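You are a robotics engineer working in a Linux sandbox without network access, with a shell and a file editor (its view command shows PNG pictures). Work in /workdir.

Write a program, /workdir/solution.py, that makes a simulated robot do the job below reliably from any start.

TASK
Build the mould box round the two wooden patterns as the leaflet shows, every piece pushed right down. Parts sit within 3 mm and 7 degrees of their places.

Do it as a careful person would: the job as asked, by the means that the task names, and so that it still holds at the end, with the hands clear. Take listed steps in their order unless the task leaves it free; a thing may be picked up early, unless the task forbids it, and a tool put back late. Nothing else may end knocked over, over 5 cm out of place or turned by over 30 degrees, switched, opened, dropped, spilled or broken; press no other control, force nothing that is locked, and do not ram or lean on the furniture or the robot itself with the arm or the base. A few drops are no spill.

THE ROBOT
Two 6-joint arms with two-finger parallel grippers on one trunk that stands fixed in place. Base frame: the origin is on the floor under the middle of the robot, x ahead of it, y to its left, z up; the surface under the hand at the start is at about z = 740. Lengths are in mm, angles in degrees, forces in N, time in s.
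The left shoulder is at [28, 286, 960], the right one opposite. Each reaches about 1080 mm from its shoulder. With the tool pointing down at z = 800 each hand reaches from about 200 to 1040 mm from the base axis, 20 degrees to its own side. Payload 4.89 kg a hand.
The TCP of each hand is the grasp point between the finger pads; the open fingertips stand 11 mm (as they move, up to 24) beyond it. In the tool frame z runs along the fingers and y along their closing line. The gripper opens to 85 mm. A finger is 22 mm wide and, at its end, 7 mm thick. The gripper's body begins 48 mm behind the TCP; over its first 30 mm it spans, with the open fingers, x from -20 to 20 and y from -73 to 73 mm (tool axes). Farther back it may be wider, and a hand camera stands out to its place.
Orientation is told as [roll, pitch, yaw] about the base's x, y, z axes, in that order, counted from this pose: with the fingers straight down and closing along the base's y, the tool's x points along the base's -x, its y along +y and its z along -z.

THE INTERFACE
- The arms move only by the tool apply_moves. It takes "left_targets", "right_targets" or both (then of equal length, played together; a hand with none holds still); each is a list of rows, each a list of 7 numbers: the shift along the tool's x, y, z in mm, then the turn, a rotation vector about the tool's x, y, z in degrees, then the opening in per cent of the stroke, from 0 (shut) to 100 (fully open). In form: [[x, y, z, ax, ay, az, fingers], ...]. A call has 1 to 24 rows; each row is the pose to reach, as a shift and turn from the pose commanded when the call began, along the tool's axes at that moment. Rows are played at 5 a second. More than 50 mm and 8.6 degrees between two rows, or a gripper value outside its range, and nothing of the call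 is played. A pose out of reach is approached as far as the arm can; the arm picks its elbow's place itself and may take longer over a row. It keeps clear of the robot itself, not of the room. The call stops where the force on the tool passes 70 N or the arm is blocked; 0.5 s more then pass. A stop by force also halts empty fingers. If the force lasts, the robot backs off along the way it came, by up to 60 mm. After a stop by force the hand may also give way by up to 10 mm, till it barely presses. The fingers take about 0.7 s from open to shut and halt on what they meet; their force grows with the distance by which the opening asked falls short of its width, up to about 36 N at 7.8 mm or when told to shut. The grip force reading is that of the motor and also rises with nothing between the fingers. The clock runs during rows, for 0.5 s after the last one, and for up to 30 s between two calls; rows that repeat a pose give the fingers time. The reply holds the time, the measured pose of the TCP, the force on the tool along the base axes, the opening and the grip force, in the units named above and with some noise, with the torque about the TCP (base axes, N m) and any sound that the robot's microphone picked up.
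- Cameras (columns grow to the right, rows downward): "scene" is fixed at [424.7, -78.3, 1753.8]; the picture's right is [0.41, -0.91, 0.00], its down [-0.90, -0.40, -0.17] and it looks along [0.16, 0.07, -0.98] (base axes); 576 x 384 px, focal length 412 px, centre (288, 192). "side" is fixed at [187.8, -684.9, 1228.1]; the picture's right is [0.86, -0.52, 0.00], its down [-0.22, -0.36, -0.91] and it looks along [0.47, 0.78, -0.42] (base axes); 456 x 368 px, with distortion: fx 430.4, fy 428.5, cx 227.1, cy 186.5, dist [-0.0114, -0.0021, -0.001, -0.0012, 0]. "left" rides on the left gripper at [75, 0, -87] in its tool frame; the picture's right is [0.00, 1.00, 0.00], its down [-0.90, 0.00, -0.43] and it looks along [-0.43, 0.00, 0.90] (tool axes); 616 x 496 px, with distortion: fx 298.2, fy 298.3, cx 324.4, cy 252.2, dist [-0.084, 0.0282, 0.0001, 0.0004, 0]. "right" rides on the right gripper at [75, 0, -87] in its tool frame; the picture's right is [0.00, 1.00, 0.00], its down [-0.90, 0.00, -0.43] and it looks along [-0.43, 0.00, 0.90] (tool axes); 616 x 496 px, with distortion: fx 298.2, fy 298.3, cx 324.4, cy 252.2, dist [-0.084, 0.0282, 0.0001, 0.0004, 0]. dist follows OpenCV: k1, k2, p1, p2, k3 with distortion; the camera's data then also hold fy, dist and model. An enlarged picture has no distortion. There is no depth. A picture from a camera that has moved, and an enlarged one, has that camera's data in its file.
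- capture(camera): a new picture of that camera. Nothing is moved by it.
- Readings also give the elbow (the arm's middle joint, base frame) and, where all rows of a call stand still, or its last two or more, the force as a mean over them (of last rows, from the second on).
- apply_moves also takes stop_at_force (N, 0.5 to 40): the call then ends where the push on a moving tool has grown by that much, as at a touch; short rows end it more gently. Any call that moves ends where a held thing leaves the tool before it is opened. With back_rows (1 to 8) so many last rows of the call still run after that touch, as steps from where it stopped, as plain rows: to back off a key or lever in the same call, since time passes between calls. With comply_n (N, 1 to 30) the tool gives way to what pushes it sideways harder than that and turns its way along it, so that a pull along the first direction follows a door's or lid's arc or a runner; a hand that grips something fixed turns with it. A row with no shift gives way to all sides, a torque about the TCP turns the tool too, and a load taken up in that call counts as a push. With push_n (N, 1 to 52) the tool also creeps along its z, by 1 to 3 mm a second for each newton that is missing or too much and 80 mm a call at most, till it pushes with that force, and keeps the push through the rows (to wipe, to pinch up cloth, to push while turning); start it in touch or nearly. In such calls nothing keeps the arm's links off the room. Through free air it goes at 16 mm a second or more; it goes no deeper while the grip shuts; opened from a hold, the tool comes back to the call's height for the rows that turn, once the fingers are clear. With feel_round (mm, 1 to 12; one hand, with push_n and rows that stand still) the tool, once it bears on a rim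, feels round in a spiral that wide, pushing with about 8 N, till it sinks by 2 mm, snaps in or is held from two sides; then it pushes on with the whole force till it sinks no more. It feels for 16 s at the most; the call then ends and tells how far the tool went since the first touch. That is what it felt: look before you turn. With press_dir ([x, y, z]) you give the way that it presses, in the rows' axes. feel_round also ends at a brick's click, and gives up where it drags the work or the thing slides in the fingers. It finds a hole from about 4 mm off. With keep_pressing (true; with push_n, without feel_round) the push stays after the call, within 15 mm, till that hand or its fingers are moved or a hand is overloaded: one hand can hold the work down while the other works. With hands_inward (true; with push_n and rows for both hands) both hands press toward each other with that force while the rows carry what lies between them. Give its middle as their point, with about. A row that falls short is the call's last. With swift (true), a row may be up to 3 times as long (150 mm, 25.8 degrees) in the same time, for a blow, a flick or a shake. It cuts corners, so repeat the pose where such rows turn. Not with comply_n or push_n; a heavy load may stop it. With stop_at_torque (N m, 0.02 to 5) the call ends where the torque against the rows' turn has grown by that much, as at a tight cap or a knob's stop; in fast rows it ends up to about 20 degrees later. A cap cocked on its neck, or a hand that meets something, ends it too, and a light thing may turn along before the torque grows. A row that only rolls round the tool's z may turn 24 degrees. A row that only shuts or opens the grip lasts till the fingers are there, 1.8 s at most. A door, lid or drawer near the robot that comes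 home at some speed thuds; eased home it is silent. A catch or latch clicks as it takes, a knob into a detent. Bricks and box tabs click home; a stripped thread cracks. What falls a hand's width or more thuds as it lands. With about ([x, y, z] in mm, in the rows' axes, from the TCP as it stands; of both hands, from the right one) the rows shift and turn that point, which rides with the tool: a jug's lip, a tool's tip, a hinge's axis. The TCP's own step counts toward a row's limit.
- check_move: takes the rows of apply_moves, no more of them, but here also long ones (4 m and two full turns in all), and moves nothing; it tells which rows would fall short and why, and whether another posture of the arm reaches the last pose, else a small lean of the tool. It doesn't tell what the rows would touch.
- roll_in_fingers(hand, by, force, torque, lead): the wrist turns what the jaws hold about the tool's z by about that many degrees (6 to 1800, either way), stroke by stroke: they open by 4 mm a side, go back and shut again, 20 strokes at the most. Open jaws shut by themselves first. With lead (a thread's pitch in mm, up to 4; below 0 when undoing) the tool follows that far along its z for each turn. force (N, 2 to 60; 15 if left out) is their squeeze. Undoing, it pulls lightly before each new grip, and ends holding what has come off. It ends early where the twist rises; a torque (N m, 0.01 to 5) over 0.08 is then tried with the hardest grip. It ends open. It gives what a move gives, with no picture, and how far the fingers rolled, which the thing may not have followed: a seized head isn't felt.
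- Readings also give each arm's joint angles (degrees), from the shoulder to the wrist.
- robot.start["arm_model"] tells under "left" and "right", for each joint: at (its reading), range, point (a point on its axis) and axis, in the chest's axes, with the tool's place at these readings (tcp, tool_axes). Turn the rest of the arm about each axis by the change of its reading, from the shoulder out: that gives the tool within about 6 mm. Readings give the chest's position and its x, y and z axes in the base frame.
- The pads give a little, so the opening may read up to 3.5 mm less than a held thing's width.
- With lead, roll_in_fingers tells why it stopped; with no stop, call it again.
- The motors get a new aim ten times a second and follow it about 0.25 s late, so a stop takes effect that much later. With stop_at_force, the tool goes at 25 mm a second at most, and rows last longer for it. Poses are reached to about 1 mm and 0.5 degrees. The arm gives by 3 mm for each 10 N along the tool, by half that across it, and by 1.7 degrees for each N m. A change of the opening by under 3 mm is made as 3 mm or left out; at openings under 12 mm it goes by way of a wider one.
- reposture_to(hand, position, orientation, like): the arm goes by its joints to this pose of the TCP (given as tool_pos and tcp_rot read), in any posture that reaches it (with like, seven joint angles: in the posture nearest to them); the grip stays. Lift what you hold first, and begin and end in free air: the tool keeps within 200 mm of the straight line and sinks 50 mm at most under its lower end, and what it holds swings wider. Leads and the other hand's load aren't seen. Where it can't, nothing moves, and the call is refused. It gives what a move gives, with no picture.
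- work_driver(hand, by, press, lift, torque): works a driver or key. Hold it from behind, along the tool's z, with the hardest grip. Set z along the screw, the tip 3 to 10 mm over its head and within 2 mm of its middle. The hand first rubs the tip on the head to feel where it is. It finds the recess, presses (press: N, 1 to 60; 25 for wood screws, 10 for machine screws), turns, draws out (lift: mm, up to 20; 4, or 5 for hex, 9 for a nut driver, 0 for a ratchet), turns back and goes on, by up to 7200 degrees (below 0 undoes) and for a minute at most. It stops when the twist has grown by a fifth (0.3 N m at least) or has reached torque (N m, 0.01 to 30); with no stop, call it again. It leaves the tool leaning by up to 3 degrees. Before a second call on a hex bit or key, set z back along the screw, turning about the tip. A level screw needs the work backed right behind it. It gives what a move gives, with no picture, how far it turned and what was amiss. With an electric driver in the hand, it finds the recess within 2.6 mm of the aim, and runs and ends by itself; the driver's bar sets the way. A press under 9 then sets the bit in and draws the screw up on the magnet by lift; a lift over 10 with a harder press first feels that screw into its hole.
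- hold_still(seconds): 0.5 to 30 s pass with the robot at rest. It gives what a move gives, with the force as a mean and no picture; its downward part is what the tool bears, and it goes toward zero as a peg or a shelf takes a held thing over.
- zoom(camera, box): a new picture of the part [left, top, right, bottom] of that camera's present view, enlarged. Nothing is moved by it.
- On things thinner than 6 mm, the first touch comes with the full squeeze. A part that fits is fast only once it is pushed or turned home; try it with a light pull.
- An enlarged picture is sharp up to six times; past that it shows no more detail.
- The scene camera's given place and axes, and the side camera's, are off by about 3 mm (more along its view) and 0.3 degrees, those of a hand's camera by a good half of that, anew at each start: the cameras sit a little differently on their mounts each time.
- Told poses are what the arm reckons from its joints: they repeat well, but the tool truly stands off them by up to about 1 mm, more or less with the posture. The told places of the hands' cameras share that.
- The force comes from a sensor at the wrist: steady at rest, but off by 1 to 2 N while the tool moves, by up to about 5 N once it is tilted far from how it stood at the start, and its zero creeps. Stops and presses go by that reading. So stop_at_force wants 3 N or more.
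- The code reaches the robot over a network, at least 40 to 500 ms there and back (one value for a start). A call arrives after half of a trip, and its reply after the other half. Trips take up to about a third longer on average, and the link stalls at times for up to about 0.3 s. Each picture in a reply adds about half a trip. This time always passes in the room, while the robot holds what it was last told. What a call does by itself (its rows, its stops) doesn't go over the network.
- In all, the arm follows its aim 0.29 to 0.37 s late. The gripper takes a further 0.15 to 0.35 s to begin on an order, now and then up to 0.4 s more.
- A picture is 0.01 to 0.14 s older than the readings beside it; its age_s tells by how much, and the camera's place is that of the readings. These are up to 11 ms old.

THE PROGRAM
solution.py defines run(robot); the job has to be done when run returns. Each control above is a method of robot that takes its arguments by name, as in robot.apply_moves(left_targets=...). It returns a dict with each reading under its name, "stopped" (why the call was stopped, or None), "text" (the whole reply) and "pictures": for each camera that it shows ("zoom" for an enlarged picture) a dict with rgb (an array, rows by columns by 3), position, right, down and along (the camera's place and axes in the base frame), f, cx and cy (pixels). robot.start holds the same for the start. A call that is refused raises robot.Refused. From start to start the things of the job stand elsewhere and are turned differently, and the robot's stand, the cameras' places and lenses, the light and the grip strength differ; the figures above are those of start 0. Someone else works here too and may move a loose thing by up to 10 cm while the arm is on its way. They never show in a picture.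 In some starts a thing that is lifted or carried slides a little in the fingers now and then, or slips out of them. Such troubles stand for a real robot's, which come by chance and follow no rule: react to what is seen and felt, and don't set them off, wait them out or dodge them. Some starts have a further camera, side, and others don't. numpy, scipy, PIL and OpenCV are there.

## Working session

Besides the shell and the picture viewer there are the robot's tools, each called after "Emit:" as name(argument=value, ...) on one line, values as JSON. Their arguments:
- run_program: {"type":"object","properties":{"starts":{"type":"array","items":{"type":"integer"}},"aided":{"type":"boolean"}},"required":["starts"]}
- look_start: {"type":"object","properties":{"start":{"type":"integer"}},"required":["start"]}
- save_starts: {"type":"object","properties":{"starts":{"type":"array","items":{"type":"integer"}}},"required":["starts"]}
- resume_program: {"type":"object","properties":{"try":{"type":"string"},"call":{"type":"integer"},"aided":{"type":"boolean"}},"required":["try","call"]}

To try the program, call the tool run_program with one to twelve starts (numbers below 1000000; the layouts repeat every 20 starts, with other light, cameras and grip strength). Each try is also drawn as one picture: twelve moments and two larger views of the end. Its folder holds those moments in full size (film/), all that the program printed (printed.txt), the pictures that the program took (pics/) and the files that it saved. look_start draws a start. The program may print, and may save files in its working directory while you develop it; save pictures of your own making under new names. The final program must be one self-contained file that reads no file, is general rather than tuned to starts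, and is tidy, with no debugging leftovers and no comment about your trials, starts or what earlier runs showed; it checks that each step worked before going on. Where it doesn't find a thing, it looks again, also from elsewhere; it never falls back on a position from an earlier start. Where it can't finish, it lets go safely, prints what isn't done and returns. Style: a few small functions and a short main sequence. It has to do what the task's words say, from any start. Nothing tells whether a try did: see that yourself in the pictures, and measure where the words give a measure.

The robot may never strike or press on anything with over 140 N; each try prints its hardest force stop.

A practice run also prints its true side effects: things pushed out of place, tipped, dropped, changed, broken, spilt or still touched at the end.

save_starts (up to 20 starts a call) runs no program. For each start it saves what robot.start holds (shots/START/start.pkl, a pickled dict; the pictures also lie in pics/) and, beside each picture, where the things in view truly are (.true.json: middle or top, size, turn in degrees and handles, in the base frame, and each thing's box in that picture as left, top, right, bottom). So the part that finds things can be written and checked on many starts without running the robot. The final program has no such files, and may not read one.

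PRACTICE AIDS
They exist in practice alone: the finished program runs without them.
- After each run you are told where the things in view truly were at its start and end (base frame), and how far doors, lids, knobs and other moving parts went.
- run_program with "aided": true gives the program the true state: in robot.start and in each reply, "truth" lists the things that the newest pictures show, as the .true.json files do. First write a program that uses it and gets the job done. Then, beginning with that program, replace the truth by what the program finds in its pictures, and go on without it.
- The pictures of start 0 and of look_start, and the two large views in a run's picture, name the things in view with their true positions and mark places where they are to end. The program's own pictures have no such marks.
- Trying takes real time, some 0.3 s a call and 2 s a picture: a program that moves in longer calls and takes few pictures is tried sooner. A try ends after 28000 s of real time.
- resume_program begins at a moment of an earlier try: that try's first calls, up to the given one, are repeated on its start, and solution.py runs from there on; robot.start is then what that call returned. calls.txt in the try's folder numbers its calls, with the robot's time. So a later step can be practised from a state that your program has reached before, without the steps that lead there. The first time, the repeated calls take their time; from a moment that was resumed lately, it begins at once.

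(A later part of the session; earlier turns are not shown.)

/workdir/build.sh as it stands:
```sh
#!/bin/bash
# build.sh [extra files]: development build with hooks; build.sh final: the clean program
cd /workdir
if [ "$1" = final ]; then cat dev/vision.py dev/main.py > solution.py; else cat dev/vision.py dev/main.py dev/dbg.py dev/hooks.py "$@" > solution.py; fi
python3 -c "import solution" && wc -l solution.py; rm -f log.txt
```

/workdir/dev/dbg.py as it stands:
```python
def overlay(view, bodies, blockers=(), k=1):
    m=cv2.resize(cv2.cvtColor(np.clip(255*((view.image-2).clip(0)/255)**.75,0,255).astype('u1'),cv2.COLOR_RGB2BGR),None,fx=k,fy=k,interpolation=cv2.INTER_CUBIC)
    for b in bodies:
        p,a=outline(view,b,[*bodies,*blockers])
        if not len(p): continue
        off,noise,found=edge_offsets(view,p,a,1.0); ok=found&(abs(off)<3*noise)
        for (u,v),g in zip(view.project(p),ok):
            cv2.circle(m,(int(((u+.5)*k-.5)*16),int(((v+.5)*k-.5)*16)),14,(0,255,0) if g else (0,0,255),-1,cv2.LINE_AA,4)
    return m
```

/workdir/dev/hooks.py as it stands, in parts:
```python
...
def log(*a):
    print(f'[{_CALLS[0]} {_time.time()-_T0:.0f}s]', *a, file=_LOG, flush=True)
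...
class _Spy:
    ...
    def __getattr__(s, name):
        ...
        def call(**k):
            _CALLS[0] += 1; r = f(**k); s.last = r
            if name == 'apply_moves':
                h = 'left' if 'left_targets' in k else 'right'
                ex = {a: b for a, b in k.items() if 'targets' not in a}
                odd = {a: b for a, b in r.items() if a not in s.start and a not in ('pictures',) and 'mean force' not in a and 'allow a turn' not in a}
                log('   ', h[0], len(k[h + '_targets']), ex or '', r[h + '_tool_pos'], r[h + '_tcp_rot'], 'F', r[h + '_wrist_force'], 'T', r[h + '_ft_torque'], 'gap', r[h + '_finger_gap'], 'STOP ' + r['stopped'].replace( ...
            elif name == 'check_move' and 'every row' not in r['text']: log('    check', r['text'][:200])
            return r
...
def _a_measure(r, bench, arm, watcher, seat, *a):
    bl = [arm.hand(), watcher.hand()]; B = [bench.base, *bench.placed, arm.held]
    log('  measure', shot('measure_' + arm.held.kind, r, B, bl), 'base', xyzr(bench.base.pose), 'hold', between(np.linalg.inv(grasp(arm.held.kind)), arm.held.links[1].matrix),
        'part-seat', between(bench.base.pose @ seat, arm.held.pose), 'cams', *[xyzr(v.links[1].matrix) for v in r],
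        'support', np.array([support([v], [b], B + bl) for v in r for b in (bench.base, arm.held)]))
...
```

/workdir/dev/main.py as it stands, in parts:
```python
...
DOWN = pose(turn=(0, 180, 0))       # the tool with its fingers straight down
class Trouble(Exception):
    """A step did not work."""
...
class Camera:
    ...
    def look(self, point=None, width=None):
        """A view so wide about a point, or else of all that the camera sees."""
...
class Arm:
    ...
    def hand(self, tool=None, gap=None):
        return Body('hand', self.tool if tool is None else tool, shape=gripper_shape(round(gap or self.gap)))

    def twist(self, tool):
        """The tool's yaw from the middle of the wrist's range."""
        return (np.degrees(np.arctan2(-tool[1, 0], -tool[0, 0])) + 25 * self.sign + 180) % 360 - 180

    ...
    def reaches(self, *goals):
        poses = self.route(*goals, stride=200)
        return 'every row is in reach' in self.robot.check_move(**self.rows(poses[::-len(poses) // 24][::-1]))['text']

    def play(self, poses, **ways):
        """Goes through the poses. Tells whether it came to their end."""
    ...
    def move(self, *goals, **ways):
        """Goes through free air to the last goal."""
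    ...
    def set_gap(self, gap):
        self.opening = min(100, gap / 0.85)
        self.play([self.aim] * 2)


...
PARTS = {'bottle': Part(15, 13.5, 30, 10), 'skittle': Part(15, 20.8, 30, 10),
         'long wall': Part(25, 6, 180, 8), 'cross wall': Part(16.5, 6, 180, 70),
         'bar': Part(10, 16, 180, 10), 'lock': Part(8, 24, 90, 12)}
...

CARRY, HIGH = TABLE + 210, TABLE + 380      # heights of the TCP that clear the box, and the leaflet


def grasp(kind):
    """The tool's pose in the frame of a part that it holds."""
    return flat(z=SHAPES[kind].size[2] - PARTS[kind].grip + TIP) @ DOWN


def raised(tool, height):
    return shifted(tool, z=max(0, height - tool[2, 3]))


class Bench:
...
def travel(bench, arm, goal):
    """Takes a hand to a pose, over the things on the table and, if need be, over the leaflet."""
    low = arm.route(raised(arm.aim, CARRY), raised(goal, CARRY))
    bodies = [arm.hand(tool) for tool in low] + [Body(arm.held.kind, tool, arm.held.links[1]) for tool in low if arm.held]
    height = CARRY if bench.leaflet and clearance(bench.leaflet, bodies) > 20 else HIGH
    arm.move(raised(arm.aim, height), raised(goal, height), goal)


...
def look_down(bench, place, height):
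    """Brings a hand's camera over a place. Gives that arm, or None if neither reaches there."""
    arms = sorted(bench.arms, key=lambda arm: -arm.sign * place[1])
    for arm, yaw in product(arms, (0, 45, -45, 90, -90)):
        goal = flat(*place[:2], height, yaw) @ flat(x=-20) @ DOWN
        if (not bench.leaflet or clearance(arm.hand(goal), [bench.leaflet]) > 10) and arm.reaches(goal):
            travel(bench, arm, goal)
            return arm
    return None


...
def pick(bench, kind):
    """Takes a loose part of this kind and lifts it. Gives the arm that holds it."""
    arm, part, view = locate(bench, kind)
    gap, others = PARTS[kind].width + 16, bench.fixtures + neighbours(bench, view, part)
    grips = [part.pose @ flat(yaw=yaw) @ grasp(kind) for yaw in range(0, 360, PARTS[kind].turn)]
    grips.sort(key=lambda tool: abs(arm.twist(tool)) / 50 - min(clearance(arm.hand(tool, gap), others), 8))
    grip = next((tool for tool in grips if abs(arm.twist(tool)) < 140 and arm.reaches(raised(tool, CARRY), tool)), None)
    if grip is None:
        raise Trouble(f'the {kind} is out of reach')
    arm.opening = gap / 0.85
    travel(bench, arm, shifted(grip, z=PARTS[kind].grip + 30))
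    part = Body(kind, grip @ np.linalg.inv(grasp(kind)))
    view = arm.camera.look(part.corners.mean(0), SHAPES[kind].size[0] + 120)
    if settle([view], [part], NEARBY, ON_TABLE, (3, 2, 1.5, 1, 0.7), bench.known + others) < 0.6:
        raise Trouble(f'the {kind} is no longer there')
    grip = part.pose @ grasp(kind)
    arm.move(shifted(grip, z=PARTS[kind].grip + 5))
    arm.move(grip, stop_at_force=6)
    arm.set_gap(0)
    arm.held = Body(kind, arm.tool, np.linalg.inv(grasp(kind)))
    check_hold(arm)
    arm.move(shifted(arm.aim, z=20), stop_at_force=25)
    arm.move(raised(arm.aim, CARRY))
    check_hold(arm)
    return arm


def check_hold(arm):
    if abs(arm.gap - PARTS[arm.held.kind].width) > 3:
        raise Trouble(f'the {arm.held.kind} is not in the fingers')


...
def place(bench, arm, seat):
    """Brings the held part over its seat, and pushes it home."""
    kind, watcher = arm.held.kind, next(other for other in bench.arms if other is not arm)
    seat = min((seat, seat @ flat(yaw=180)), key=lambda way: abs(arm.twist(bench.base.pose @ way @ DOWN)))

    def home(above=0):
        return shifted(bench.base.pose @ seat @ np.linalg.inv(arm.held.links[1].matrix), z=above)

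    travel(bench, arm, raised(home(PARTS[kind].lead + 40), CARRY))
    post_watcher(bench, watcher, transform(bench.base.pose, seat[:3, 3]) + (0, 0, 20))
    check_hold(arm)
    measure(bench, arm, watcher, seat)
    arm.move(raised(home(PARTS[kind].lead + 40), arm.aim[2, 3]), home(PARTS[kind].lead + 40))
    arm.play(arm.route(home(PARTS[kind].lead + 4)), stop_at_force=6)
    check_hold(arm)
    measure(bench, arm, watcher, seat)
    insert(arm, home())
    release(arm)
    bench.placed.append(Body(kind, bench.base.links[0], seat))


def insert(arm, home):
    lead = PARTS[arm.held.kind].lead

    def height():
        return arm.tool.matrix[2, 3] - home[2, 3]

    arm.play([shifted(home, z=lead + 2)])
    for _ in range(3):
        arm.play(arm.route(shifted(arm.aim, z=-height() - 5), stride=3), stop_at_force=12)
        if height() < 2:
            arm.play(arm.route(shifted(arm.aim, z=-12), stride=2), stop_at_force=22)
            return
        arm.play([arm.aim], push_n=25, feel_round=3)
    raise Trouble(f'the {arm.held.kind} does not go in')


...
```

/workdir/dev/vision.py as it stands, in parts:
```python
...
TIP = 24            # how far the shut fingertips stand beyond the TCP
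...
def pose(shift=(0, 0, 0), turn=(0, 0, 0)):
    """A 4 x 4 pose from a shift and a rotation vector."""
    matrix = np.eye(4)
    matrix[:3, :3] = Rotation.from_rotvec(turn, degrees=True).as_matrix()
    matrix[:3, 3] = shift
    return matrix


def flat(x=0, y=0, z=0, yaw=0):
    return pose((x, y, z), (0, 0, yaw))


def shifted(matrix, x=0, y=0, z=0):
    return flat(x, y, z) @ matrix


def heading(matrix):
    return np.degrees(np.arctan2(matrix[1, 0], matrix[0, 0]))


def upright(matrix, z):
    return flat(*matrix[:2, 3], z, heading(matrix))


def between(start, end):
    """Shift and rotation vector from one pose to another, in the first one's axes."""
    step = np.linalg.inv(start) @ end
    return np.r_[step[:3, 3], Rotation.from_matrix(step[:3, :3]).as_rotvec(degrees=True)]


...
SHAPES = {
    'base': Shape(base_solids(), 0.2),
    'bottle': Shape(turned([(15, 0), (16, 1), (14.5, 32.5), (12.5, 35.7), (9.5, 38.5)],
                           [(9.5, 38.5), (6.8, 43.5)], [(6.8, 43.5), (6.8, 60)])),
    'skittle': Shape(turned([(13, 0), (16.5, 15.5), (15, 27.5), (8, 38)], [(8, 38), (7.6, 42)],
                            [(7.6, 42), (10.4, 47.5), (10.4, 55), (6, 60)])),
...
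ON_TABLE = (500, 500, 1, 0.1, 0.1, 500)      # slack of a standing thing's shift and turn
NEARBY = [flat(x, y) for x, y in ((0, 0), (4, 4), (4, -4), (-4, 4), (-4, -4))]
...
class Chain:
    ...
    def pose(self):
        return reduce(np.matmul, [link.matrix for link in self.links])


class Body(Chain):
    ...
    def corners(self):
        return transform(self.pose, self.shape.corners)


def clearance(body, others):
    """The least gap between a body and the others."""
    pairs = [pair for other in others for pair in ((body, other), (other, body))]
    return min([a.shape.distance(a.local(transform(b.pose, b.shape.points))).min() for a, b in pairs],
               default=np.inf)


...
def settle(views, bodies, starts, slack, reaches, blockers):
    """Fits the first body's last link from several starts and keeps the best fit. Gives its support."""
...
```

```bash
cd /workdir; grep -h "check " runs/017_start1/log.txt | head -3 | cut -c1-330;  python3 - <<'E'
s=open('dev/main.py').read()
s=s.replace('''def grasp(kind):
    """The tool's pose in the frame of a part that it holds."""
    return flat(z=SHAPES[kind].size[2] - PARTS[kind].grip + TIP) @ DOWN
''','''def grasp(kind, yaw=0, lean=0):
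    """The tool's pose in the frame of a part that it holds."""
    return flat(z=SHAPES[kind].size[2] - PARTS[kind].grip, yaw=yaw) @ pose(turn=(0, lean, 0)) @ flat(z=TIP) @ DOWN


def choose(arm, ways, tool, gap, others):
    """The best way of several to set a hand: clear of the other things, upright, and in reach."""
    def cost(way):
        room = min(clearance(arm.hand(tool(way), gap), others), 8)
        return abs(arm.twist(tool(way))) / 50 + np.degrees(np.arccos(min(1, -tool(way)[2, 2]))) / 3 - room

    for way in sorted(ways, key=cost):
        if abs(arm.twist(tool(way))) < 140 and arm.reaches(raised(tool(way), CARRY), tool(way)):
            return way
    raise Trouble(f'the {arm.side} hand does not reach there')
''')
a=s.index("    grips = [part.pose @ flat(yaw=yaw)"); b=s.index("    check_hold(arm)\n    arm.move(shifted(arm.aim, z=20)")
s=s[:a]+'''    ways = [grasp(kind, yaw, lean) for yaw in range(0, 360, PARTS[kind].turn) for lean in LEANS]
    part = Body(kind, upright(part.pose, part.pose[2, 3]))
    grip = choose(arm, ways, lambda way: part.pose @ way, gap, others)
    arm.opening = gap / 0.85
    travel(bench, arm, shifted(part.pose @ grip, z=PARTS[kind].grip + 30))
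    view = arm.camera.look(part.corners.mean(0), SHAPES[kind].size[0] + 120)
    slack = ON_TABLE if PARTS[kind].turn >= 90 else (*ON_TABLE[:5], 0)
    if settle([view], [part], NEARBY, slack, (3, 2, 1.5, 1, 0.7), bench.known + others) < 0.6:
        raise Trouble(f'the {kind} is no longer there')
    arm.move(shifted(part.pose @ grip, z=PARTS[kind].grip + 5))
    arm.move(part.pose @ grip, stop_at_force=6)
    arm.set_gap(0)
    arm.held = Body(kind, arm.tool, np.linalg.inv(grip) @ flat(yaw=heading(grip @ DOWN)))
'''+s[b:]
s=s.replace("CARRY, HIGH = ","LEANS = (0, 12, -12, 24, -24)\nCARRY, HIGH = ")
a=s.index("    seat = min((seat, seat @ flat(yaw=180))"); b=s.index("    def home(above=0):")
s=s[:a]+'''    seat = choose(arm, [seat @ flat(yaw=yaw) for yaw in range(0, 360, 30 if PARTS[kind].turn < 90 else 180)],
                  lambda way: bench.base.pose @ way @ np.linalg.inv(arm.held.links[1].matrix), arm.gap, [bench.leaflet])

'''+s[b:]
s=s.replace("arm.play([arm.aim], push_n=25, feel_round=3)","arm.play([arm.aim], push_n=25, feel_round=3, press_dir=(-arm.aim[2, :3]).tolist())")
s=s.replace("""    for arm, yaw in product(arms, (0, 45, -45, 90, -90)):
        goal = flat(*place[:2], height, yaw) @ flat(x=-20) @ DOWN
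""","""    for arm, back, yaw in product(arms, (20, -40), (0, 45, -45, 90, -90)):
        goal = flat(*place[:2], height, yaw) @ flat(x=-back) @ DOWN
""")
open('dev/main.py','w').write(s)
s=open('dev/hooks.py').read()
s=s.replace("between(np.linalg.inv(grasp(arm.held.kind)), arm.held.links[1].matrix)","between(arm.held.links[1].rest, arm.held.links[1].matrix)")
s=s.replace("log('    check', r['text'][:200])","log('    check', r['text'][:60], r['text'].split('(')[-1][:60])")
open('dev/hooks.py','w').write(s)
E
./build.sh
```

```text
[251 435s]     check right hand would fall short: row 10 (row 10: the arm would meet the robot's body; short by 42.0 mm and 0.0 degrees; no clear posture reaches the last pose from here; it does with the tool turned by [-
[252 435s]     check right hand would fall short: row 6 (row 6: the arm would meet the robot's body; short by 42.0 mm and 0.0 degrees; no clear posture reaches the last pose from here; it does with the tool turned by [-13
[253 436s]     check right hand would fall short: row 23 (row 23: the arm would meet the robot's body; short by 42.0 mm and 0.0 degrees; no clear posture reaches the last pose from here; it does with the tool turned by [1
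883 solution.py
```

Emit:
run_program(starts=[2,4,7,8,9,10,11,12,13,14,15,16])

```text
start 2: the program ran to its end; ended at 571 s after 369 calls; force stops 0; side effects: none; picture: runs/019_start2/film.png
truly, at the start (base frame, mm): mould box base middle [485.0, 66.0, 758.0], turned 87.0 degrees; bottle pattern middle [272.0, 252.0, 770.0], turned -49.0 degrees; skittle pattern middle [293.0, 374.0, 770.0], turned -78.0 degrees; long wall middle [416.0, 341.0, 785.0], turned -70.0 degrees; long wall middle [461.0, 358.0, 785.0], turned -70.0 degrees; cross wall middle [412.0, -169.0, 781.0], turned -1.0 degrees; cross wall middle [411.0, -215.0, 781.0], turned -1.0 degrees; cross wall middle [411.0, -261.0, 781.0], turned -1.0 degrees; hold-down bar middle [462.0, -91.0, 751.0], turned -179.0 degrees; corner lock middle [492.0, -144.0, 751.0], turned 3.0 degrees; corner lock middle [281.0, 33.0, 751.0], turned 62.0 degrees; corner lock middle [267.0, -117.0, 751.0], turned -85.0 degrees; corner lock middle [606.0, -163.0, 751.0], turned 165.0 degrees; leaflet middle [738.0, 110.0, 873.0], turned -85.0 degrees; cross wall rack middle [411.0, -215.0, 751.0], turned -91.0 degrees; long wall rack middle [439.0, 349.0, 751.0], turned -70.0 degrees
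truly, at the end (base frame, mm): mould box base middle [485.0, 66.0, 758.0], turned 87.0 degrees; bottle pattern middle [487.0, 96.0, 796.0], turned -49.0 degrees; skittle pattern middle [483.0, 36.0, 796.0], turned -77.0 degrees; long wall middle [518.0, 64.0, 797.0], turned -94.0 degrees; long wall middle [452.0, 68.0, 797.0], turned -93.0 degrees; cross wall middle [485.0, 66.0, 801.0], turned -4.0 degrees; cross wall middle [488.0, 126.0, 801.0], turned -3.0 degrees; cross wall middle [481.0, 6.0, 801.0], turned -3.0 degrees; hold-down bar middle [485.0, 66.0, 837.0], turned -94.0 degrees; corner lock middle [513.0, 4.0, 835.0], turned -4.0 degrees; corner lock middle [455.0, 127.0, 835.0], turned 87.0 degrees; corner lock middle [521.0, 124.0, 835.0], turned -94.0 degrees; corner lock middle [448.0, 8.0, 835.0], turned 177.0 degrees; long wall rack middle [439.0, 349.0, 751.0], turned -70.0 degrees

start 4: the program ran to its end; ended at 591 s after 373 calls; force stops 0; side effects: none; picture: runs/019_start4/film.png
truly, at the start (base frame, mm): mould box base middle [482.0, 98.0, 758.0], turned 13.0 degrees; bottle pattern middle [265.0, 333.0, 770.0], turned -81.0 degrees; skittle pattern middle [346.0, 369.0, 770.0], turned -118.0 degrees; long wall middle [523.0, 318.0, 785.0], turned -77.0 degrees; long wall middle [570.0, 329.0, 785.0], turned -77.0 degrees; cross wall middle [530.0, -134.0, 781.0], turned 3.0 degrees; cross wall middle [532.0, -180.0, 781.0], turned 3.0 degrees; cross wall middle [534.0, -226.0, 781.0], turned 3.0 degrees; hold-down bar middle [357.0, -116.0, 751.0], turned 110.0 degrees; corner lock middle [491.0, -51.0, 751.0], turned -108.0 degrees; corner lock middle [278.0, 110.0, 751.0], turned 120.0 degrees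; corner lock middle [451.0, -283.0, 751.0], turned 8.0 degrees; corner lock middle [444.0, -64.0, 751.0], turned 168.0 degrees; long wall rack middle [546.0, 324.0, 751.0], turned -77.0 degrees; cross wall rack middle [532.0, -180.0, 751.0], turned -87.0 degrees; leaflet middle [808.0, 32.0, 873.0], turned -83.0 degrees
truly, at the end (base frame, mm): mould box base middle [482.0, 98.0, 758.0], turned 13.0 degrees; bottle pattern middle [511.0, 105.0, 796.0], turned -64.0 degrees; skittle pattern middle [453.0, 91.0, 796.0], turned -96.0 degrees; long wall middle [489.0, 66.0, 797.0], turned 13.0 degrees; long wall middle [474.0, 130.0, 797.0], turned 13.0 degrees; cross wall middle [482.0, 98.0, 801.0], turned 104.0 degrees; cross wall middle [540.0, 112.0, 801.0], turned 103.0 degrees; cross wall middle [423.0, 84.0, 801.0], turned 103.0 degrees; hold-down bar middle [482.0, 98.0, 837.0], turned 13.0 degrees; corner lock middle [533.0, 144.0, 835.0], turned 13.0 degrees; corner lock middle [416.0, 117.0, 835.0], turned 103.0 degrees; corner lock middle [431.0, 53.0, 835.0], turned 104.0 degrees; corner lock middle [548.0, 80.0, 835.0], turned -77.0 degrees; long wall rack middle [547.0, 324.0, 751.0], turned -77.0 degrees

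start 7: the program ran to its end; ended at 592 s after 362 calls; force stops 0; side effects: none; picture: runs/019_start7/film.png
truly, at the start (base frame, mm): mould box base middle [568.0, -99.0, 758.0], turned -96.0 degrees; bottle pattern middle [513.0, 84.0, 770.0], turned -53.0 degrees; skittle pattern middle [419.0, 78.0, 770.0], turned 50.0 degrees; long wall middle [639.0, 146.0, 785.0], turned -85.0 degrees; long wall middle [686.0, 151.0, 785.0], turned -85.0 degrees; cross wall middle [508.0, -292.0, 781.0], turned -22.0 degrees; cross wall middle [492.0, -335.0, 781.0], turned -22.0 degrees; cross wall middle [475.0, -377.0, 781.0], turned -22.0 degrees; hold-down bar middle [701.0, -235.0, 751.0], turned -120.0 degrees; corner lock middle [443.0, -83.0, 751.0], turned 82.0 degrees; corner lock middle [423.0, -3.0, 751.0], turned -112.0 degrees; corner lock middle [370.0, -371.0, 751.0], turned 176.0 degrees; corner lock middle [577.0, -355.0, 751.0], turned -103.0 degrees; long wall rack middle [662.0, 149.0, 751.0], turned -85.0 degrees; cross wall rack middle [492.0, -335.0, 751.0], turned -112.0 degrees; leaflet middle [897.0, -57.0, 873.0], turned -90.0 degrees
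truly, at the end (base frame, mm): mould box base middle [568.0, -99.0, 758.0], turned -96.0 degrees; bottle pattern middle [571.0, -69.0, 796.0], turned -64.0 degrees; skittle pattern middle [565.0, -129.0, 796.0], turned 25.0 degrees; long wall middle [601.0, -102.0, 797.0], turned -96.0 degrees; long wall middle [536.0, -96.0, 797.0], turned -96.0 degrees; cross wall middle [568.0, -99.0, 801.0], turned -6.0 degrees; cross wall middle [562.0, -158.0, 801.0], turned -6.0 degrees; cross wall middle [574.0, -39.0, 801.0], turned -6.0 degrees; hold-down bar middle [568.0, -99.0, 837.0], turned -95.0 degrees; corner lock middle [595.0, -162.0, 835.0], turned 84.0 degrees; corner lock middle [542.0, -36.0, 835.0], turned 174.0 degrees; corner lock middle [530.0, -155.0, 835.0], turned 174.0 degrees; corner lock middle [607.0, -43.0, 835.0], turned -96.0 degrees; cross wall rack middle [492.0, -335.0, 751.0], turned -112.0 degrees

start 8: the program ran to its end; ended at 700 s after 369 calls; force stops 0; side effects: none; picture: runs/019_start8/film.png
truly, at the start (base frame, mm): mould box base middle [601.0, 57.0, 758.0], turned 50.0 degrees; bottle pattern middle [367.0, 232.0, 770.0], turned 31.0 degrees; skittle pattern middle [439.0, 213.0, 770.0], turned -1.0 degrees; long wall middle [595.0, 327.0, 785.0], turned -79.0 degrees; long wall middle [642.0, 336.0, 785.0], turned -79.0 degrees; cross wall middle [719.0, -141.0, 781.0], turned -1.0 degrees; cross wall middle [718.0, -187.0, 781.0], turned -1.0 degrees; cross wall middle [717.0, -233.0, 781.0], turned -1.0 degrees; hold-down bar middle [392.0, 9.0, 751.0], turned -120.0 degrees; corner lock middle [348.0, 160.0, 751.0], turned 20.0 degrees; corner lock middle [429.0, -294.0, 751.0],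 turned 179.0 degrees; corner lock middle [370.0, -101.0, 751.0], turned 178.0 degrees; corner lock middle [613.0, -125.0, 751.0], turned 34.0 degrees; cross wall rack middle [718.0, -187.0, 751.0], turned -91.0 degrees; long wall rack middle [619.0, 331.0, 751.0], turned -79.0 degrees; leaflet middle [876.0, 92.0, 873.0], turned -85.0 degrees
truly, at the end (base frame, mm): mould box base middle [601.0, 57.0, 758.0], turned 50.0 degrees; bottle pattern middle [621.0, 80.0, 796.0], turned 51.0 degrees; skittle pattern middle [582.0, 35.0, 796.0], turned 22.0 degrees; long wall middle [627.0, 36.0, 797.0], turned 50.0 degrees; long wall middle [577.0, 78.0, 797.0], turned 49.0 degrees; cross wall middle [602.0, 57.0, 801.0], turned -40.0 degrees; cross wall middle [563.0, 12.0, 801.0], turned -41.0 degrees; cross wall middle [641.0, 103.0, 801.0], turned -40.0 degrees; hold-down bar middle [602.0, 57.0, 837.0], turned -131.0 degrees; corner lock middle [538.0, 33.0, 835.0], turned -41.0 degrees; corner lock middle [616.0, 124.0, 835.0], turned 139.0 degrees; corner lock middle [587.0, -10.0, 835.0], turned 139.0 degrees; corner lock middle [665.0, 81.0, 835.0], turned -40.0 degrees; long wall rack middle [619.0, 331.0, 751.0], turned -79.0 degrees

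start 9: the program ran to its end; ended at 510 s after 266 calls; force stops 2, the hardest at 225 N; side effects: mb bar on the floor; picture: runs/019_start9/film.png
truly, at the start (base frame, mm): mould box base middle [538.0, -7.0, 758.0], turned -83.0 degrees; bottle pattern middle [540.0, 160.0, 770.0], turned 44.0 degrees; skittle pattern middle [333.0, 268.0, 770.0], turned -48.0 degrees; long wall middle [489.0, 275.0, 785.0], turned -70.0 degrees; long wall middle [534.0, 292.0, 785.0], turned -70.0 degrees; cross wall middle [529.0, -196.0, 781.0], turned -27.0 degrees; cross wall middle [508.0, -237.0, 781.0], turned -27.0 degrees; cross wall middle [487.0, -278.0, 781.0], turned -27.0 degrees; hold-down bar middle [351.0, 105.0, 751.0], turned 76.0 degrees; corner lock middle [392.0, -75.0, 751.0], turned -136.0 degrees; corner lock middle [404.0, -231.0, 751.0], turned 6.0 degrees; corner lock middle [691.0, -36.0, 751.0], turned -66.0 degrees; corner lock middle [722.0, -334.0, 751.0], turned -9.0 degrees; cross wall rack middle [508.0, -237.0, 751.0], turned -117.0 degrees; long wall rack middle [512.0, 284.0, 751.0], turned -70.0 degrees; leaflet middle [850.0, 43.0, 873.0], turned -86.0 degrees
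truly, at the end (base frame, mm): mould box base middle [538.0, -7.0, 758.0], turned -83.0 degrees; bottle pattern middle [534.0, 23.0, 796.0], turned 31.0 degrees; skittle pattern middle [542.0, -37.0, 796.0], turned -40.0 degrees; long wall middle [506.0, -11.0, 797.0], turned -83.0 degrees; long wall middle [571.0, -3.0, 797.0], turned -83.0 degrees; cross wall middle [531.0, 53.0, 801.0], turned 7.0 degrees; cross wall middle [546.0, -66.0, 801.0], turned 7.0 degrees; cross wall middle [538.0, -7.0, 801.0], turned 7.0 degrees; hold-down bar middle [248.0, 184.0, 8.0], turned -44.0 degrees; corner lock middle [392.0, -75.0, 751.0], turned -136.0 degrees; corner lock middle [404.0, -231.0, 751.0], turned 6.0 degrees; corner lock middle [691.0, -36.0, 751.0], turned -66.0 degrees; corner lock middle [722.0, -334.0, 751.0], turned -9.0 degrees
the left hand was stopped on its way
the left hand was stopped on its way
the left hand was stopped on its way
the left hand was stopped on its way
GAVE UP the bar was not placed

start 10: the program ran to its end; ended at 571 s after 366 calls; force stops 0; side effects: none; picture: runs/019_start10/film.png
truly, at the start (base frame, mm): mould box base middle [525.0, 17.0, 758.0], turned -95.0 degrees; bottle pattern middle [460.0, 192.0, 770.0], turned -90.0 degrees; skittle pattern middle [452.0, 258.0, 770.0], turned -160.0 degrees; long wall middle [570.0, 250.0, 785.0], turned -78.0 degrees; long wall middle [617.0, 260.0, 785.0], turned -78.0 degrees; cross wall middle [607.0, -219.0, 781.0], turned -16.0 degrees; cross wall middle [594.0, -264.0, 781.0], turned -16.0 degrees; cross wall middle [581.0, -308.0, 781.0], turned -16.0 degrees; hold-down bar middle [375.0, 115.0, 751.0], turned 55.0 degrees; corner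 lock middle [549.0, -157.0, 751.0], turned -7.0 degrees; corner lock middle [436.0, -134.0, 751.0], turned -105.0 degrees; corner lock middle [457.0, -330.0, 751.0], turned 52.0 degrees; corner lock middle [304.0, -105.0, 751.0], turned -166.0 degrees; cross wall rack middle [594.0, -264.0, 751.0], turned -106.0 degrees; long wall rack middle [593.0, 255.0, 751.0], turned -78.0 degrees; folding rule middle [847.0, -507.0, 757.0], turned -88.0 degrees
truly, at the end (base frame, mm): mould box base middle [525.0, 17.0, 758.0], turned -95.0 degrees; bottle pattern middle [528.0, 47.0, 796.0], turned -99.0 degrees; skittle pattern middle [523.0, -13.0, 796.0], turned 175.0 degrees; long wall middle [558.0, 14.0, 797.0], turned -95.0 degrees; long wall middle [493.0, 20.0, 797.0], turned -95.0 degrees; cross wall middle [531.0, 77.0, 801.0], turned -5.0 degrees; cross wall middle [520.0, -43.0, 801.0], turned -5.0 degrees; cross wall middle [526.0, 17.0, 801.0], turned -5.0 degrees; hold-down bar middle [527.0, 17.0, 837.0], turned -95.0 degrees; corner lock middle [498.0, 79.0, 835.0], turned -5.0 degrees; corner lock middle [564.0, 74.0, 835.0], turned -95.0 degrees; corner lock middle [488.0, -40.0, 835.0], turned -5.0 degrees; corner lock middle [553.0, -45.0, 835.0], turned 175.0 degrees

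start 11: the program ran to its end; ended at 649 s after 367 calls; force stops 0; side effects: none; picture: runs/019_start11/film.png
truly, at the start (base frame, mm): mould box base middle [508.0, 57.0, 758.0], turned -76.0 degrees; bottle pattern middle [317.0, 270.0, 770.0], turned 91.0 degrees; skittle pattern middle [371.0, 223.0, 770.0], turned 0.0 degrees; long wall middle [464.0, 291.0, 785.0], turned -93.0 degrees; long wall middle [511.0, 288.0, 785.0], turned -93.0 degrees; cross wall middle [502.0, -148.0, 781.0], turned -23.0 degrees; cross wall middle [485.0, -190.0, 781.0], turned -23.0 degrees; cross wall middle [467.0, -233.0, 781.0], turned -23.0 degrees; hold-down bar middle [325.0, -25.0, 751.0], turned -68.0 degrees; corner lock middle [348.0, 160.0, 751.0], turned -14.0 degrees; corner lock middle [348.0, -218.0, 751.0], turned -14.0 degrees; corner lock middle [321.0, -131.0, 751.0], turned -34.0 degrees; corner lock middle [334.0, -290.0, 751.0], turned 159.0 degrees; long wall rack middle [488.0, 290.0, 751.0], turned -93.0 degrees; cross wall rack middle [485.0, -190.0, 751.0], turned -113.0 degrees; folding rule middle [813.0, -425.0, 757.0], turned -87.0 degrees
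truly, at the end (base frame, mm): mould box base middle [508.0, 57.0, 758.0], turned -76.0 degrees; bottle pattern middle [501.0, 86.0, 796.0], turned 96.0 degrees; skittle pattern middle [515.0, 28.0, 796.0], turned 0.0 degrees; long wall middle [476.0, 49.0, 797.0], turned -77.0 degrees; long wall middle [540.0, 64.0, 797.0], turned -77.0 degrees; cross wall middle [495.0, 115.0, 801.0], turned 14.0 degrees; cross wall middle [522.0, -2.0, 801.0], turned 14.0 degrees; cross wall middle [508.0, 56.0, 801.0], turned 14.0 degrees; hold-down bar middle [509.0, 57.0, 837.0], turned -77.0 degrees; corner lock middle [490.0, -10.0, 835.0], turned 14.0 degrees; corner lock middle [463.0, 107.0, 835.0], turned 14.0 degrees; corner lock middle [527.0, 123.0, 835.0], turned -77.0 degrees; corner lock middle [554.0, 6.0, 835.0], turned 104.0 degrees; long wall rack middle [488.0, 290.0, 751.0], turned -93.0 degrees

start 12: the program ran to its end; ended at 656 s after 369 calls; force stops 0; side effects: none; picture: runs/019_start12/film.png
truly, at the start (base frame, mm): mould box base middle [486.0, 8.0, 758.0], turned 85.0 degrees; bottle pattern middle [530.0, 162.0, 770.0], turned -50.0 degrees; skittle pattern middle [535.0, 286.0, 770.0], turned 23.0 degrees; long wall middle [639.0, 283.0, 785.0], turned -117.0 degrees; long wall middle [681.0, 261.0, 785.0], turned -117.0 degrees; cross wall middle [599.0, -136.0, 781.0], turned -5.0 degrees; cross wall middle [595.0, -182.0, 781.0], turned -5.0 degrees; cross wall middle [591.0, -228.0, 781.0], turned -5.0 degrees; hold-down bar middle [450.0, 233.0, 751.0], turned 86.0 degrees; corner lock middle [697.0, -157.0, 751.0], turned -154.0 degrees; corner lock middle [692.0, -275.0, 751.0], turned 137.0 degrees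; corner lock middle [711.0, 82.0, 751.0], turned 123.0 degrees; corner lock middle [567.0, -305.0, 751.0], turned 1.0 degrees; long wall rack middle [660.0, 272.0, 751.0], turned -117.0 degrees; cross wall rack middle [595.0, -182.0, 751.0], turned -95.0 degrees; leaflet middle [878.0, 117.0, 873.0], turned -95.0 degrees
truly, at the end (base frame, mm): mould box base middle [486.0, 8.0, 758.0], turned 85.0 degrees; bottle pattern middle [489.0, 38.0, 796.0], turned -63.0 degrees; skittle pattern middle [484.0, -22.0, 796.0], turned 7.0 degrees; long wall middle [519.0, 5.0, 797.0], turned 85.0 degrees; long wall middle [454.0, 10.0, 797.0], turned 86.0 degrees; cross wall middle [491.0, 68.0, 801.0], turned -5.0 degrees; cross wall middle [482.0, -52.0, 801.0], turned -5.0 degrees; cross wall middle [486.0, 8.0, 801.0], turned -4.0 degrees; hold-down bar middle [487.0, 8.0, 837.0], turned 85.0 degrees; corner lock middle [449.0, -49.0, 835.0], turned 176.0 degrees; corner lock middle [514.0, -54.0, 835.0], turned 85.0 degrees; corner lock middle [524.0, 65.0, 835.0], turned 175.0 degrees; corner lock middle [458.0, 70.0, 835.0], turned -4.0 degrees

start 13: the program ran to its end; ended at 614 s after 383 calls; force stops 0; side effects: none; picture: runs/019_start13/film.png
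truly, at the start (base frame, mm): mould box base middle [554.0, 52.0, 758.0], turned 138.0 degrees; bottle pattern middle [348.0, 126.0, 770.0], turned -60.0 degrees; skittle pattern middle [331.0, 317.0, 770.0], turned 87.0 degrees; long wall middle [506.0, 334.0, 785.0], turned -104.0 degrees; long wall middle [553.0, 323.0, 785.0], turned -104.0 degrees; cross wall middle [618.0, -128.0, 781.0], turned -8.0 degrees; cross wall middle [612.0, -174.0, 781.0], turned -8.0 degrees; cross wall middle [606.0, -219.0, 781.0], turned -8.0 degrees; hold-down bar middle [322.0, 47.0, 751.0], turned 12.0 degrees; corner lock middle [517.0, -214.0, 751.0], turned 124.0 degrees; corner lock middle [286.0, -21.0, 751.0], turned 166.0 degrees; corner lock middle [328.0, -224.0, 751.0], turned 83.0 degrees; corner lock middle [378.0, -121.0, 751.0], turned -14.0 degrees; cross wall rack middle [612.0, -174.0, 751.0], turned -98.0 degrees; long wall rack middle [529.0, 328.0, 751.0], turned -104.0 degrees; leaflet middle [824.0, -14.0, 873.0], turned -91.0 degrees
truly, at the end (base frame, mm): mould box base middle [554.0, 52.0, 758.0], turned 138.0 degrees; bottle pattern middle [531.0, 72.0, 796.0], turned -46.0 degrees; skittle pattern middle [576.0, 32.0, 796.0], turned 100.0 degrees; long wall middle [576.0, 77.0, 797.0], turned -42.0 degrees; long wall middle [532.0, 28.0, 797.0], turned -42.0 degrees; cross wall middle [509.0, 93.0, 801.0], turned 48.0 degrees; cross wall middle [554.0, 52.0, 801.0], turned 47.0 degrees; cross wall middle [598.0, 12.0, 801.0], turned 48.0 degrees; hold-down bar middle [554.0, 52.0, 837.0], turned -42.0 degrees; corner lock middle [577.0, -13.0, 835.0], turned 138.0 degrees; corner lock middle [487.0, 68.0, 835.0], turned -132.0 degrees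; corner lock middle [621.0, 36.0, 835.0], turned 137.0 degrees; corner lock middle [532.0, 117.0, 835.0], turned 48.0 degrees; long wall rack middle [529.0, 328.0, 751.0], turned -104.0 degrees
the bar is no longer there

start 14: the program ran to its end; ended at 609 s after 369 calls; force stops 0; side effects: none; picture: runs/019_start14/film.png
truly, at the start (base frame, mm): mould box base middle [481.0, -3.0, 758.0], turned 89.0 degrees; bottle pattern middle [475.0, 208.0, 770.0], turned -178.0 degrees; skittle pattern middle [461.0, 385.0, 770.0], turned 58.0 degrees; long wall middle [568.0, 212.0, 785.0], turned -76.0 degrees; long wall middle [614.0, 223.0, 785.0], turned -76.0 degrees; cross wall middle [463.0, -169.0, 781.0], turned -20.0 degrees; cross wall middle [447.0, -212.0, 781.0], turned -20.0 degrees; cross wall middle [432.0, -255.0, 781.0], turned -20.0 degrees; hold-down bar middle [348.0, 209.0, 751.0], turned -132.0 degrees; corner lock middle [618.0, 19.0, 751.0], turned -97.0 degrees; corner lock middle [486.0, -378.0, 751.0], turned -30.0 degrees; corner lock middle [604.0, -70.0, 751.0], turned 177.0 degrees; corner lock middle [624.0, -217.0, 751.0], turned 2.0 degrees; long wall rack middle [591.0, 217.0, 751.0], turned -76.0 degrees; folding rule middle [845.0, -474.0, 757.0], turned -86.0 degrees; cross wall rack middle [447.0, -212.0, 751.0], turned -110.0 degrees
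truly, at the end (base frame, mm): mould box base middle [481.0, -3.0, 758.0], turned 89.0 degrees; bottle pattern middle [482.0, 27.0, 796.0], turned 179.0 degrees; skittle pattern middle [481.0, -33.0, 796.0], turned 70.0 degrees; long wall middle [514.0, -4.0, 797.0], turned -91.0 degrees; long wall middle [448.0, -3.0, 797.0], turned -91.0 degrees; cross wall middle [481.0, -3.0, 801.0], turned -2.0 degrees; cross wall middle [480.0, -64.0, 801.0], turned -1.0 degrees; cross wall middle [483.0, 57.0, 801.0], turned -1.0 degrees; hold-down bar middle [482.0, -3.0, 837.0], turned 89.0 degrees; corner lock middle [450.0, 57.0, 835.0], turned -1.0 degrees; corner lock middle [447.0, -63.0, 835.0], turned -91.0 degrees; corner lock middle [513.0, -64.0, 835.0], turned 179.0 degrees; corner lock middle [516.0, 56.0, 835.0], turned -1.0 degrees

start 15: the program ran to its end; ended at 603 s after 373 calls; force stops 0; side effects: none; picture: runs/019_start15/film.png
truly, at the start (base frame, mm): mould box base middle [608.0, -16.0, 758.0], turned -61.0 degrees; bottle pattern middle [484.0, 162.0, 770.0], turned 23.0 degrees; skittle pattern middle [402.0, 244.0, 770.0], turned -157.0 degrees; long wall middle [569.0, 258.0, 785.0], turned -103.0 degrees; long wall middle [615.0, 247.0, 785.0], turned -103.0 degrees; cross wall middle [634.0, -191.0, 781.0], turned -2.0 degrees; cross wall middle [632.0, -237.0, 781.0], turned -2.0 degrees; cross wall middle [631.0, -283.0, 781.0], turned -2.0 degrees; hold-down bar middle [471.0, 310.0, 751.0], turned -88.0 degrees; corner lock middle [378.0, -171.0, 751.0], turned 149.0 degrees; corner lock middle [516.0, -258.0, 751.0], turned -123.0 degrees; corner lock middle [516.0, -204.0, 751.0], turned -71.0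 degrees; corner lock middle [644.0, -375.0, 751.0], turned 138.0 degrees; cross wall rack middle [632.0, -237.0, 751.0], turned -92.0 degrees; long wall rack middle [592.0, 253.0, 751.0], turned -103.0 degrees; folding rule middle [969.0, -447.0, 757.0], turned -78.0 degrees
truly, at the end (base frame, mm): mould box base middle [608.0, -16.0, 758.0], turned -61.0 degrees; bottle pattern middle [594.0, 10.0, 796.0], turned 16.0 degrees; skittle pattern middle [622.0, -42.0, 796.0], turned -165.0 degrees; long wall middle [637.0, 0.0, 797.0], turned -61.0 degrees; long wall middle [579.0, -32.0, 797.0], turned -61.0 degrees; cross wall middle [637.0, -69.0, 801.0], turned 28.0 degrees; cross wall middle [608.0, -16.0, 801.0], turned 29.0 degrees; cross wall middle [579.0, 37.0, 801.0], turned 29.0 degrees; hold-down bar middle [608.0, -16.0, 837.0], turned -62.0 degrees; corner lock middle [609.0, -84.0, 835.0], turned 119.0 degrees; corner lock middle [551.0, 21.0, 835.0], turned -151.0 degrees; corner lock middle [666.0, -53.0, 835.0], turned -61.0 degrees; corner lock middle [608.0, 52.0, 835.0], turned 119.0 degrees

start 16: the program ran to its end; ended at 450 s after 251 calls; force stops 0; side effects: none; picture: runs/019_start16/film.png
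truly, at the start (base frame, mm): mould box base middle [735.0, 62.0, 758.0], turned 95.0 degrees; bottle pattern middle [583.0, 153.0, 770.0], turned -40.0 degrees; skittle pattern middle [493.0, 162.0, 770.0], turned -10.0 degrees; long wall middle [635.0, 284.0, 785.0], turned -56.0 degrees; long wall middle [675.0, 311.0, 785.0], turned -56.0 degrees; cross wall middle [666.0, -173.0, 781.0], turned -25.0 degrees; cross wall middle [647.0, -214.0, 781.0], turned -25.0 degrees; cross wall middle [627.0, -256.0, 781.0], turned -25.0 degrees; hold-down bar middle [569.0, -38.0, 751.0], turned -112.0 degrees; corner lock middle [804.0, -196.0, 751.0], turned 153.0 degrees; corner lock middle [553.0, 90.0, 751.0], turned -122.0 degrees; corner lock middle [478.0, -69.0, 751.0], turned -122.0 degrees; corner lock middle [803.0, -295.0, 751.0], turned -135.0 degrees; cross wall rack middle [647.0, -214.0, 751.0], turned -115.0 degrees; long wall rack middle [655.0, 297.0, 751.0], turned -56.0 degrees
truly, at the end (base frame, mm): mould box base middle [735.0, 62.0, 758.0], turned 95.0 degrees; bottle pattern middle [733.0, 92.0, 796.0], turned -35.0 degrees; skittle pattern middle [738.0, 32.0, 796.0], turned -11.0 degrees; long wall middle [703.0, 59.0, 797.0], turned -85.0 degrees; long wall middle [768.0, 65.0, 797.0], turned -85.0 degrees; cross wall middle [730.0, 122.0, 801.0], turned 5.0 degrees; cross wall middle [735.0, 62.0, 801.0], turned 5.0 degrees; cross wall middle [741.0, 3.0, 801.0], turned 5.0 degrees; hold-down bar middle [590.0, -46.0, 748.0], turned -115.0 degrees; corner lock middle [804.0, -196.0, 751.0], turned 153.0 degrees; corner lock middle [553.0, 90.0, 751.0], turned -122.0 degrees; corner lock middle [478.0, -69.0, 751.0], turned -122.0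 degrees; corner lock middle [803.0, -295.0, 751.0], turned -135.0 degrees; cross wall rack middle [647.0, -214.0, 751.0], turned -115.0 degrees; long wall rack middle [655.0, 297.0, 751.0], turned -56.0 degrees; leaflet middle [999.0, 16.0, 873.0], turned -87.0 degrees
the right hand was stopped on its way
the bar is no longer there
the bar is no longer there
GAVE UP the bar was not placed
```

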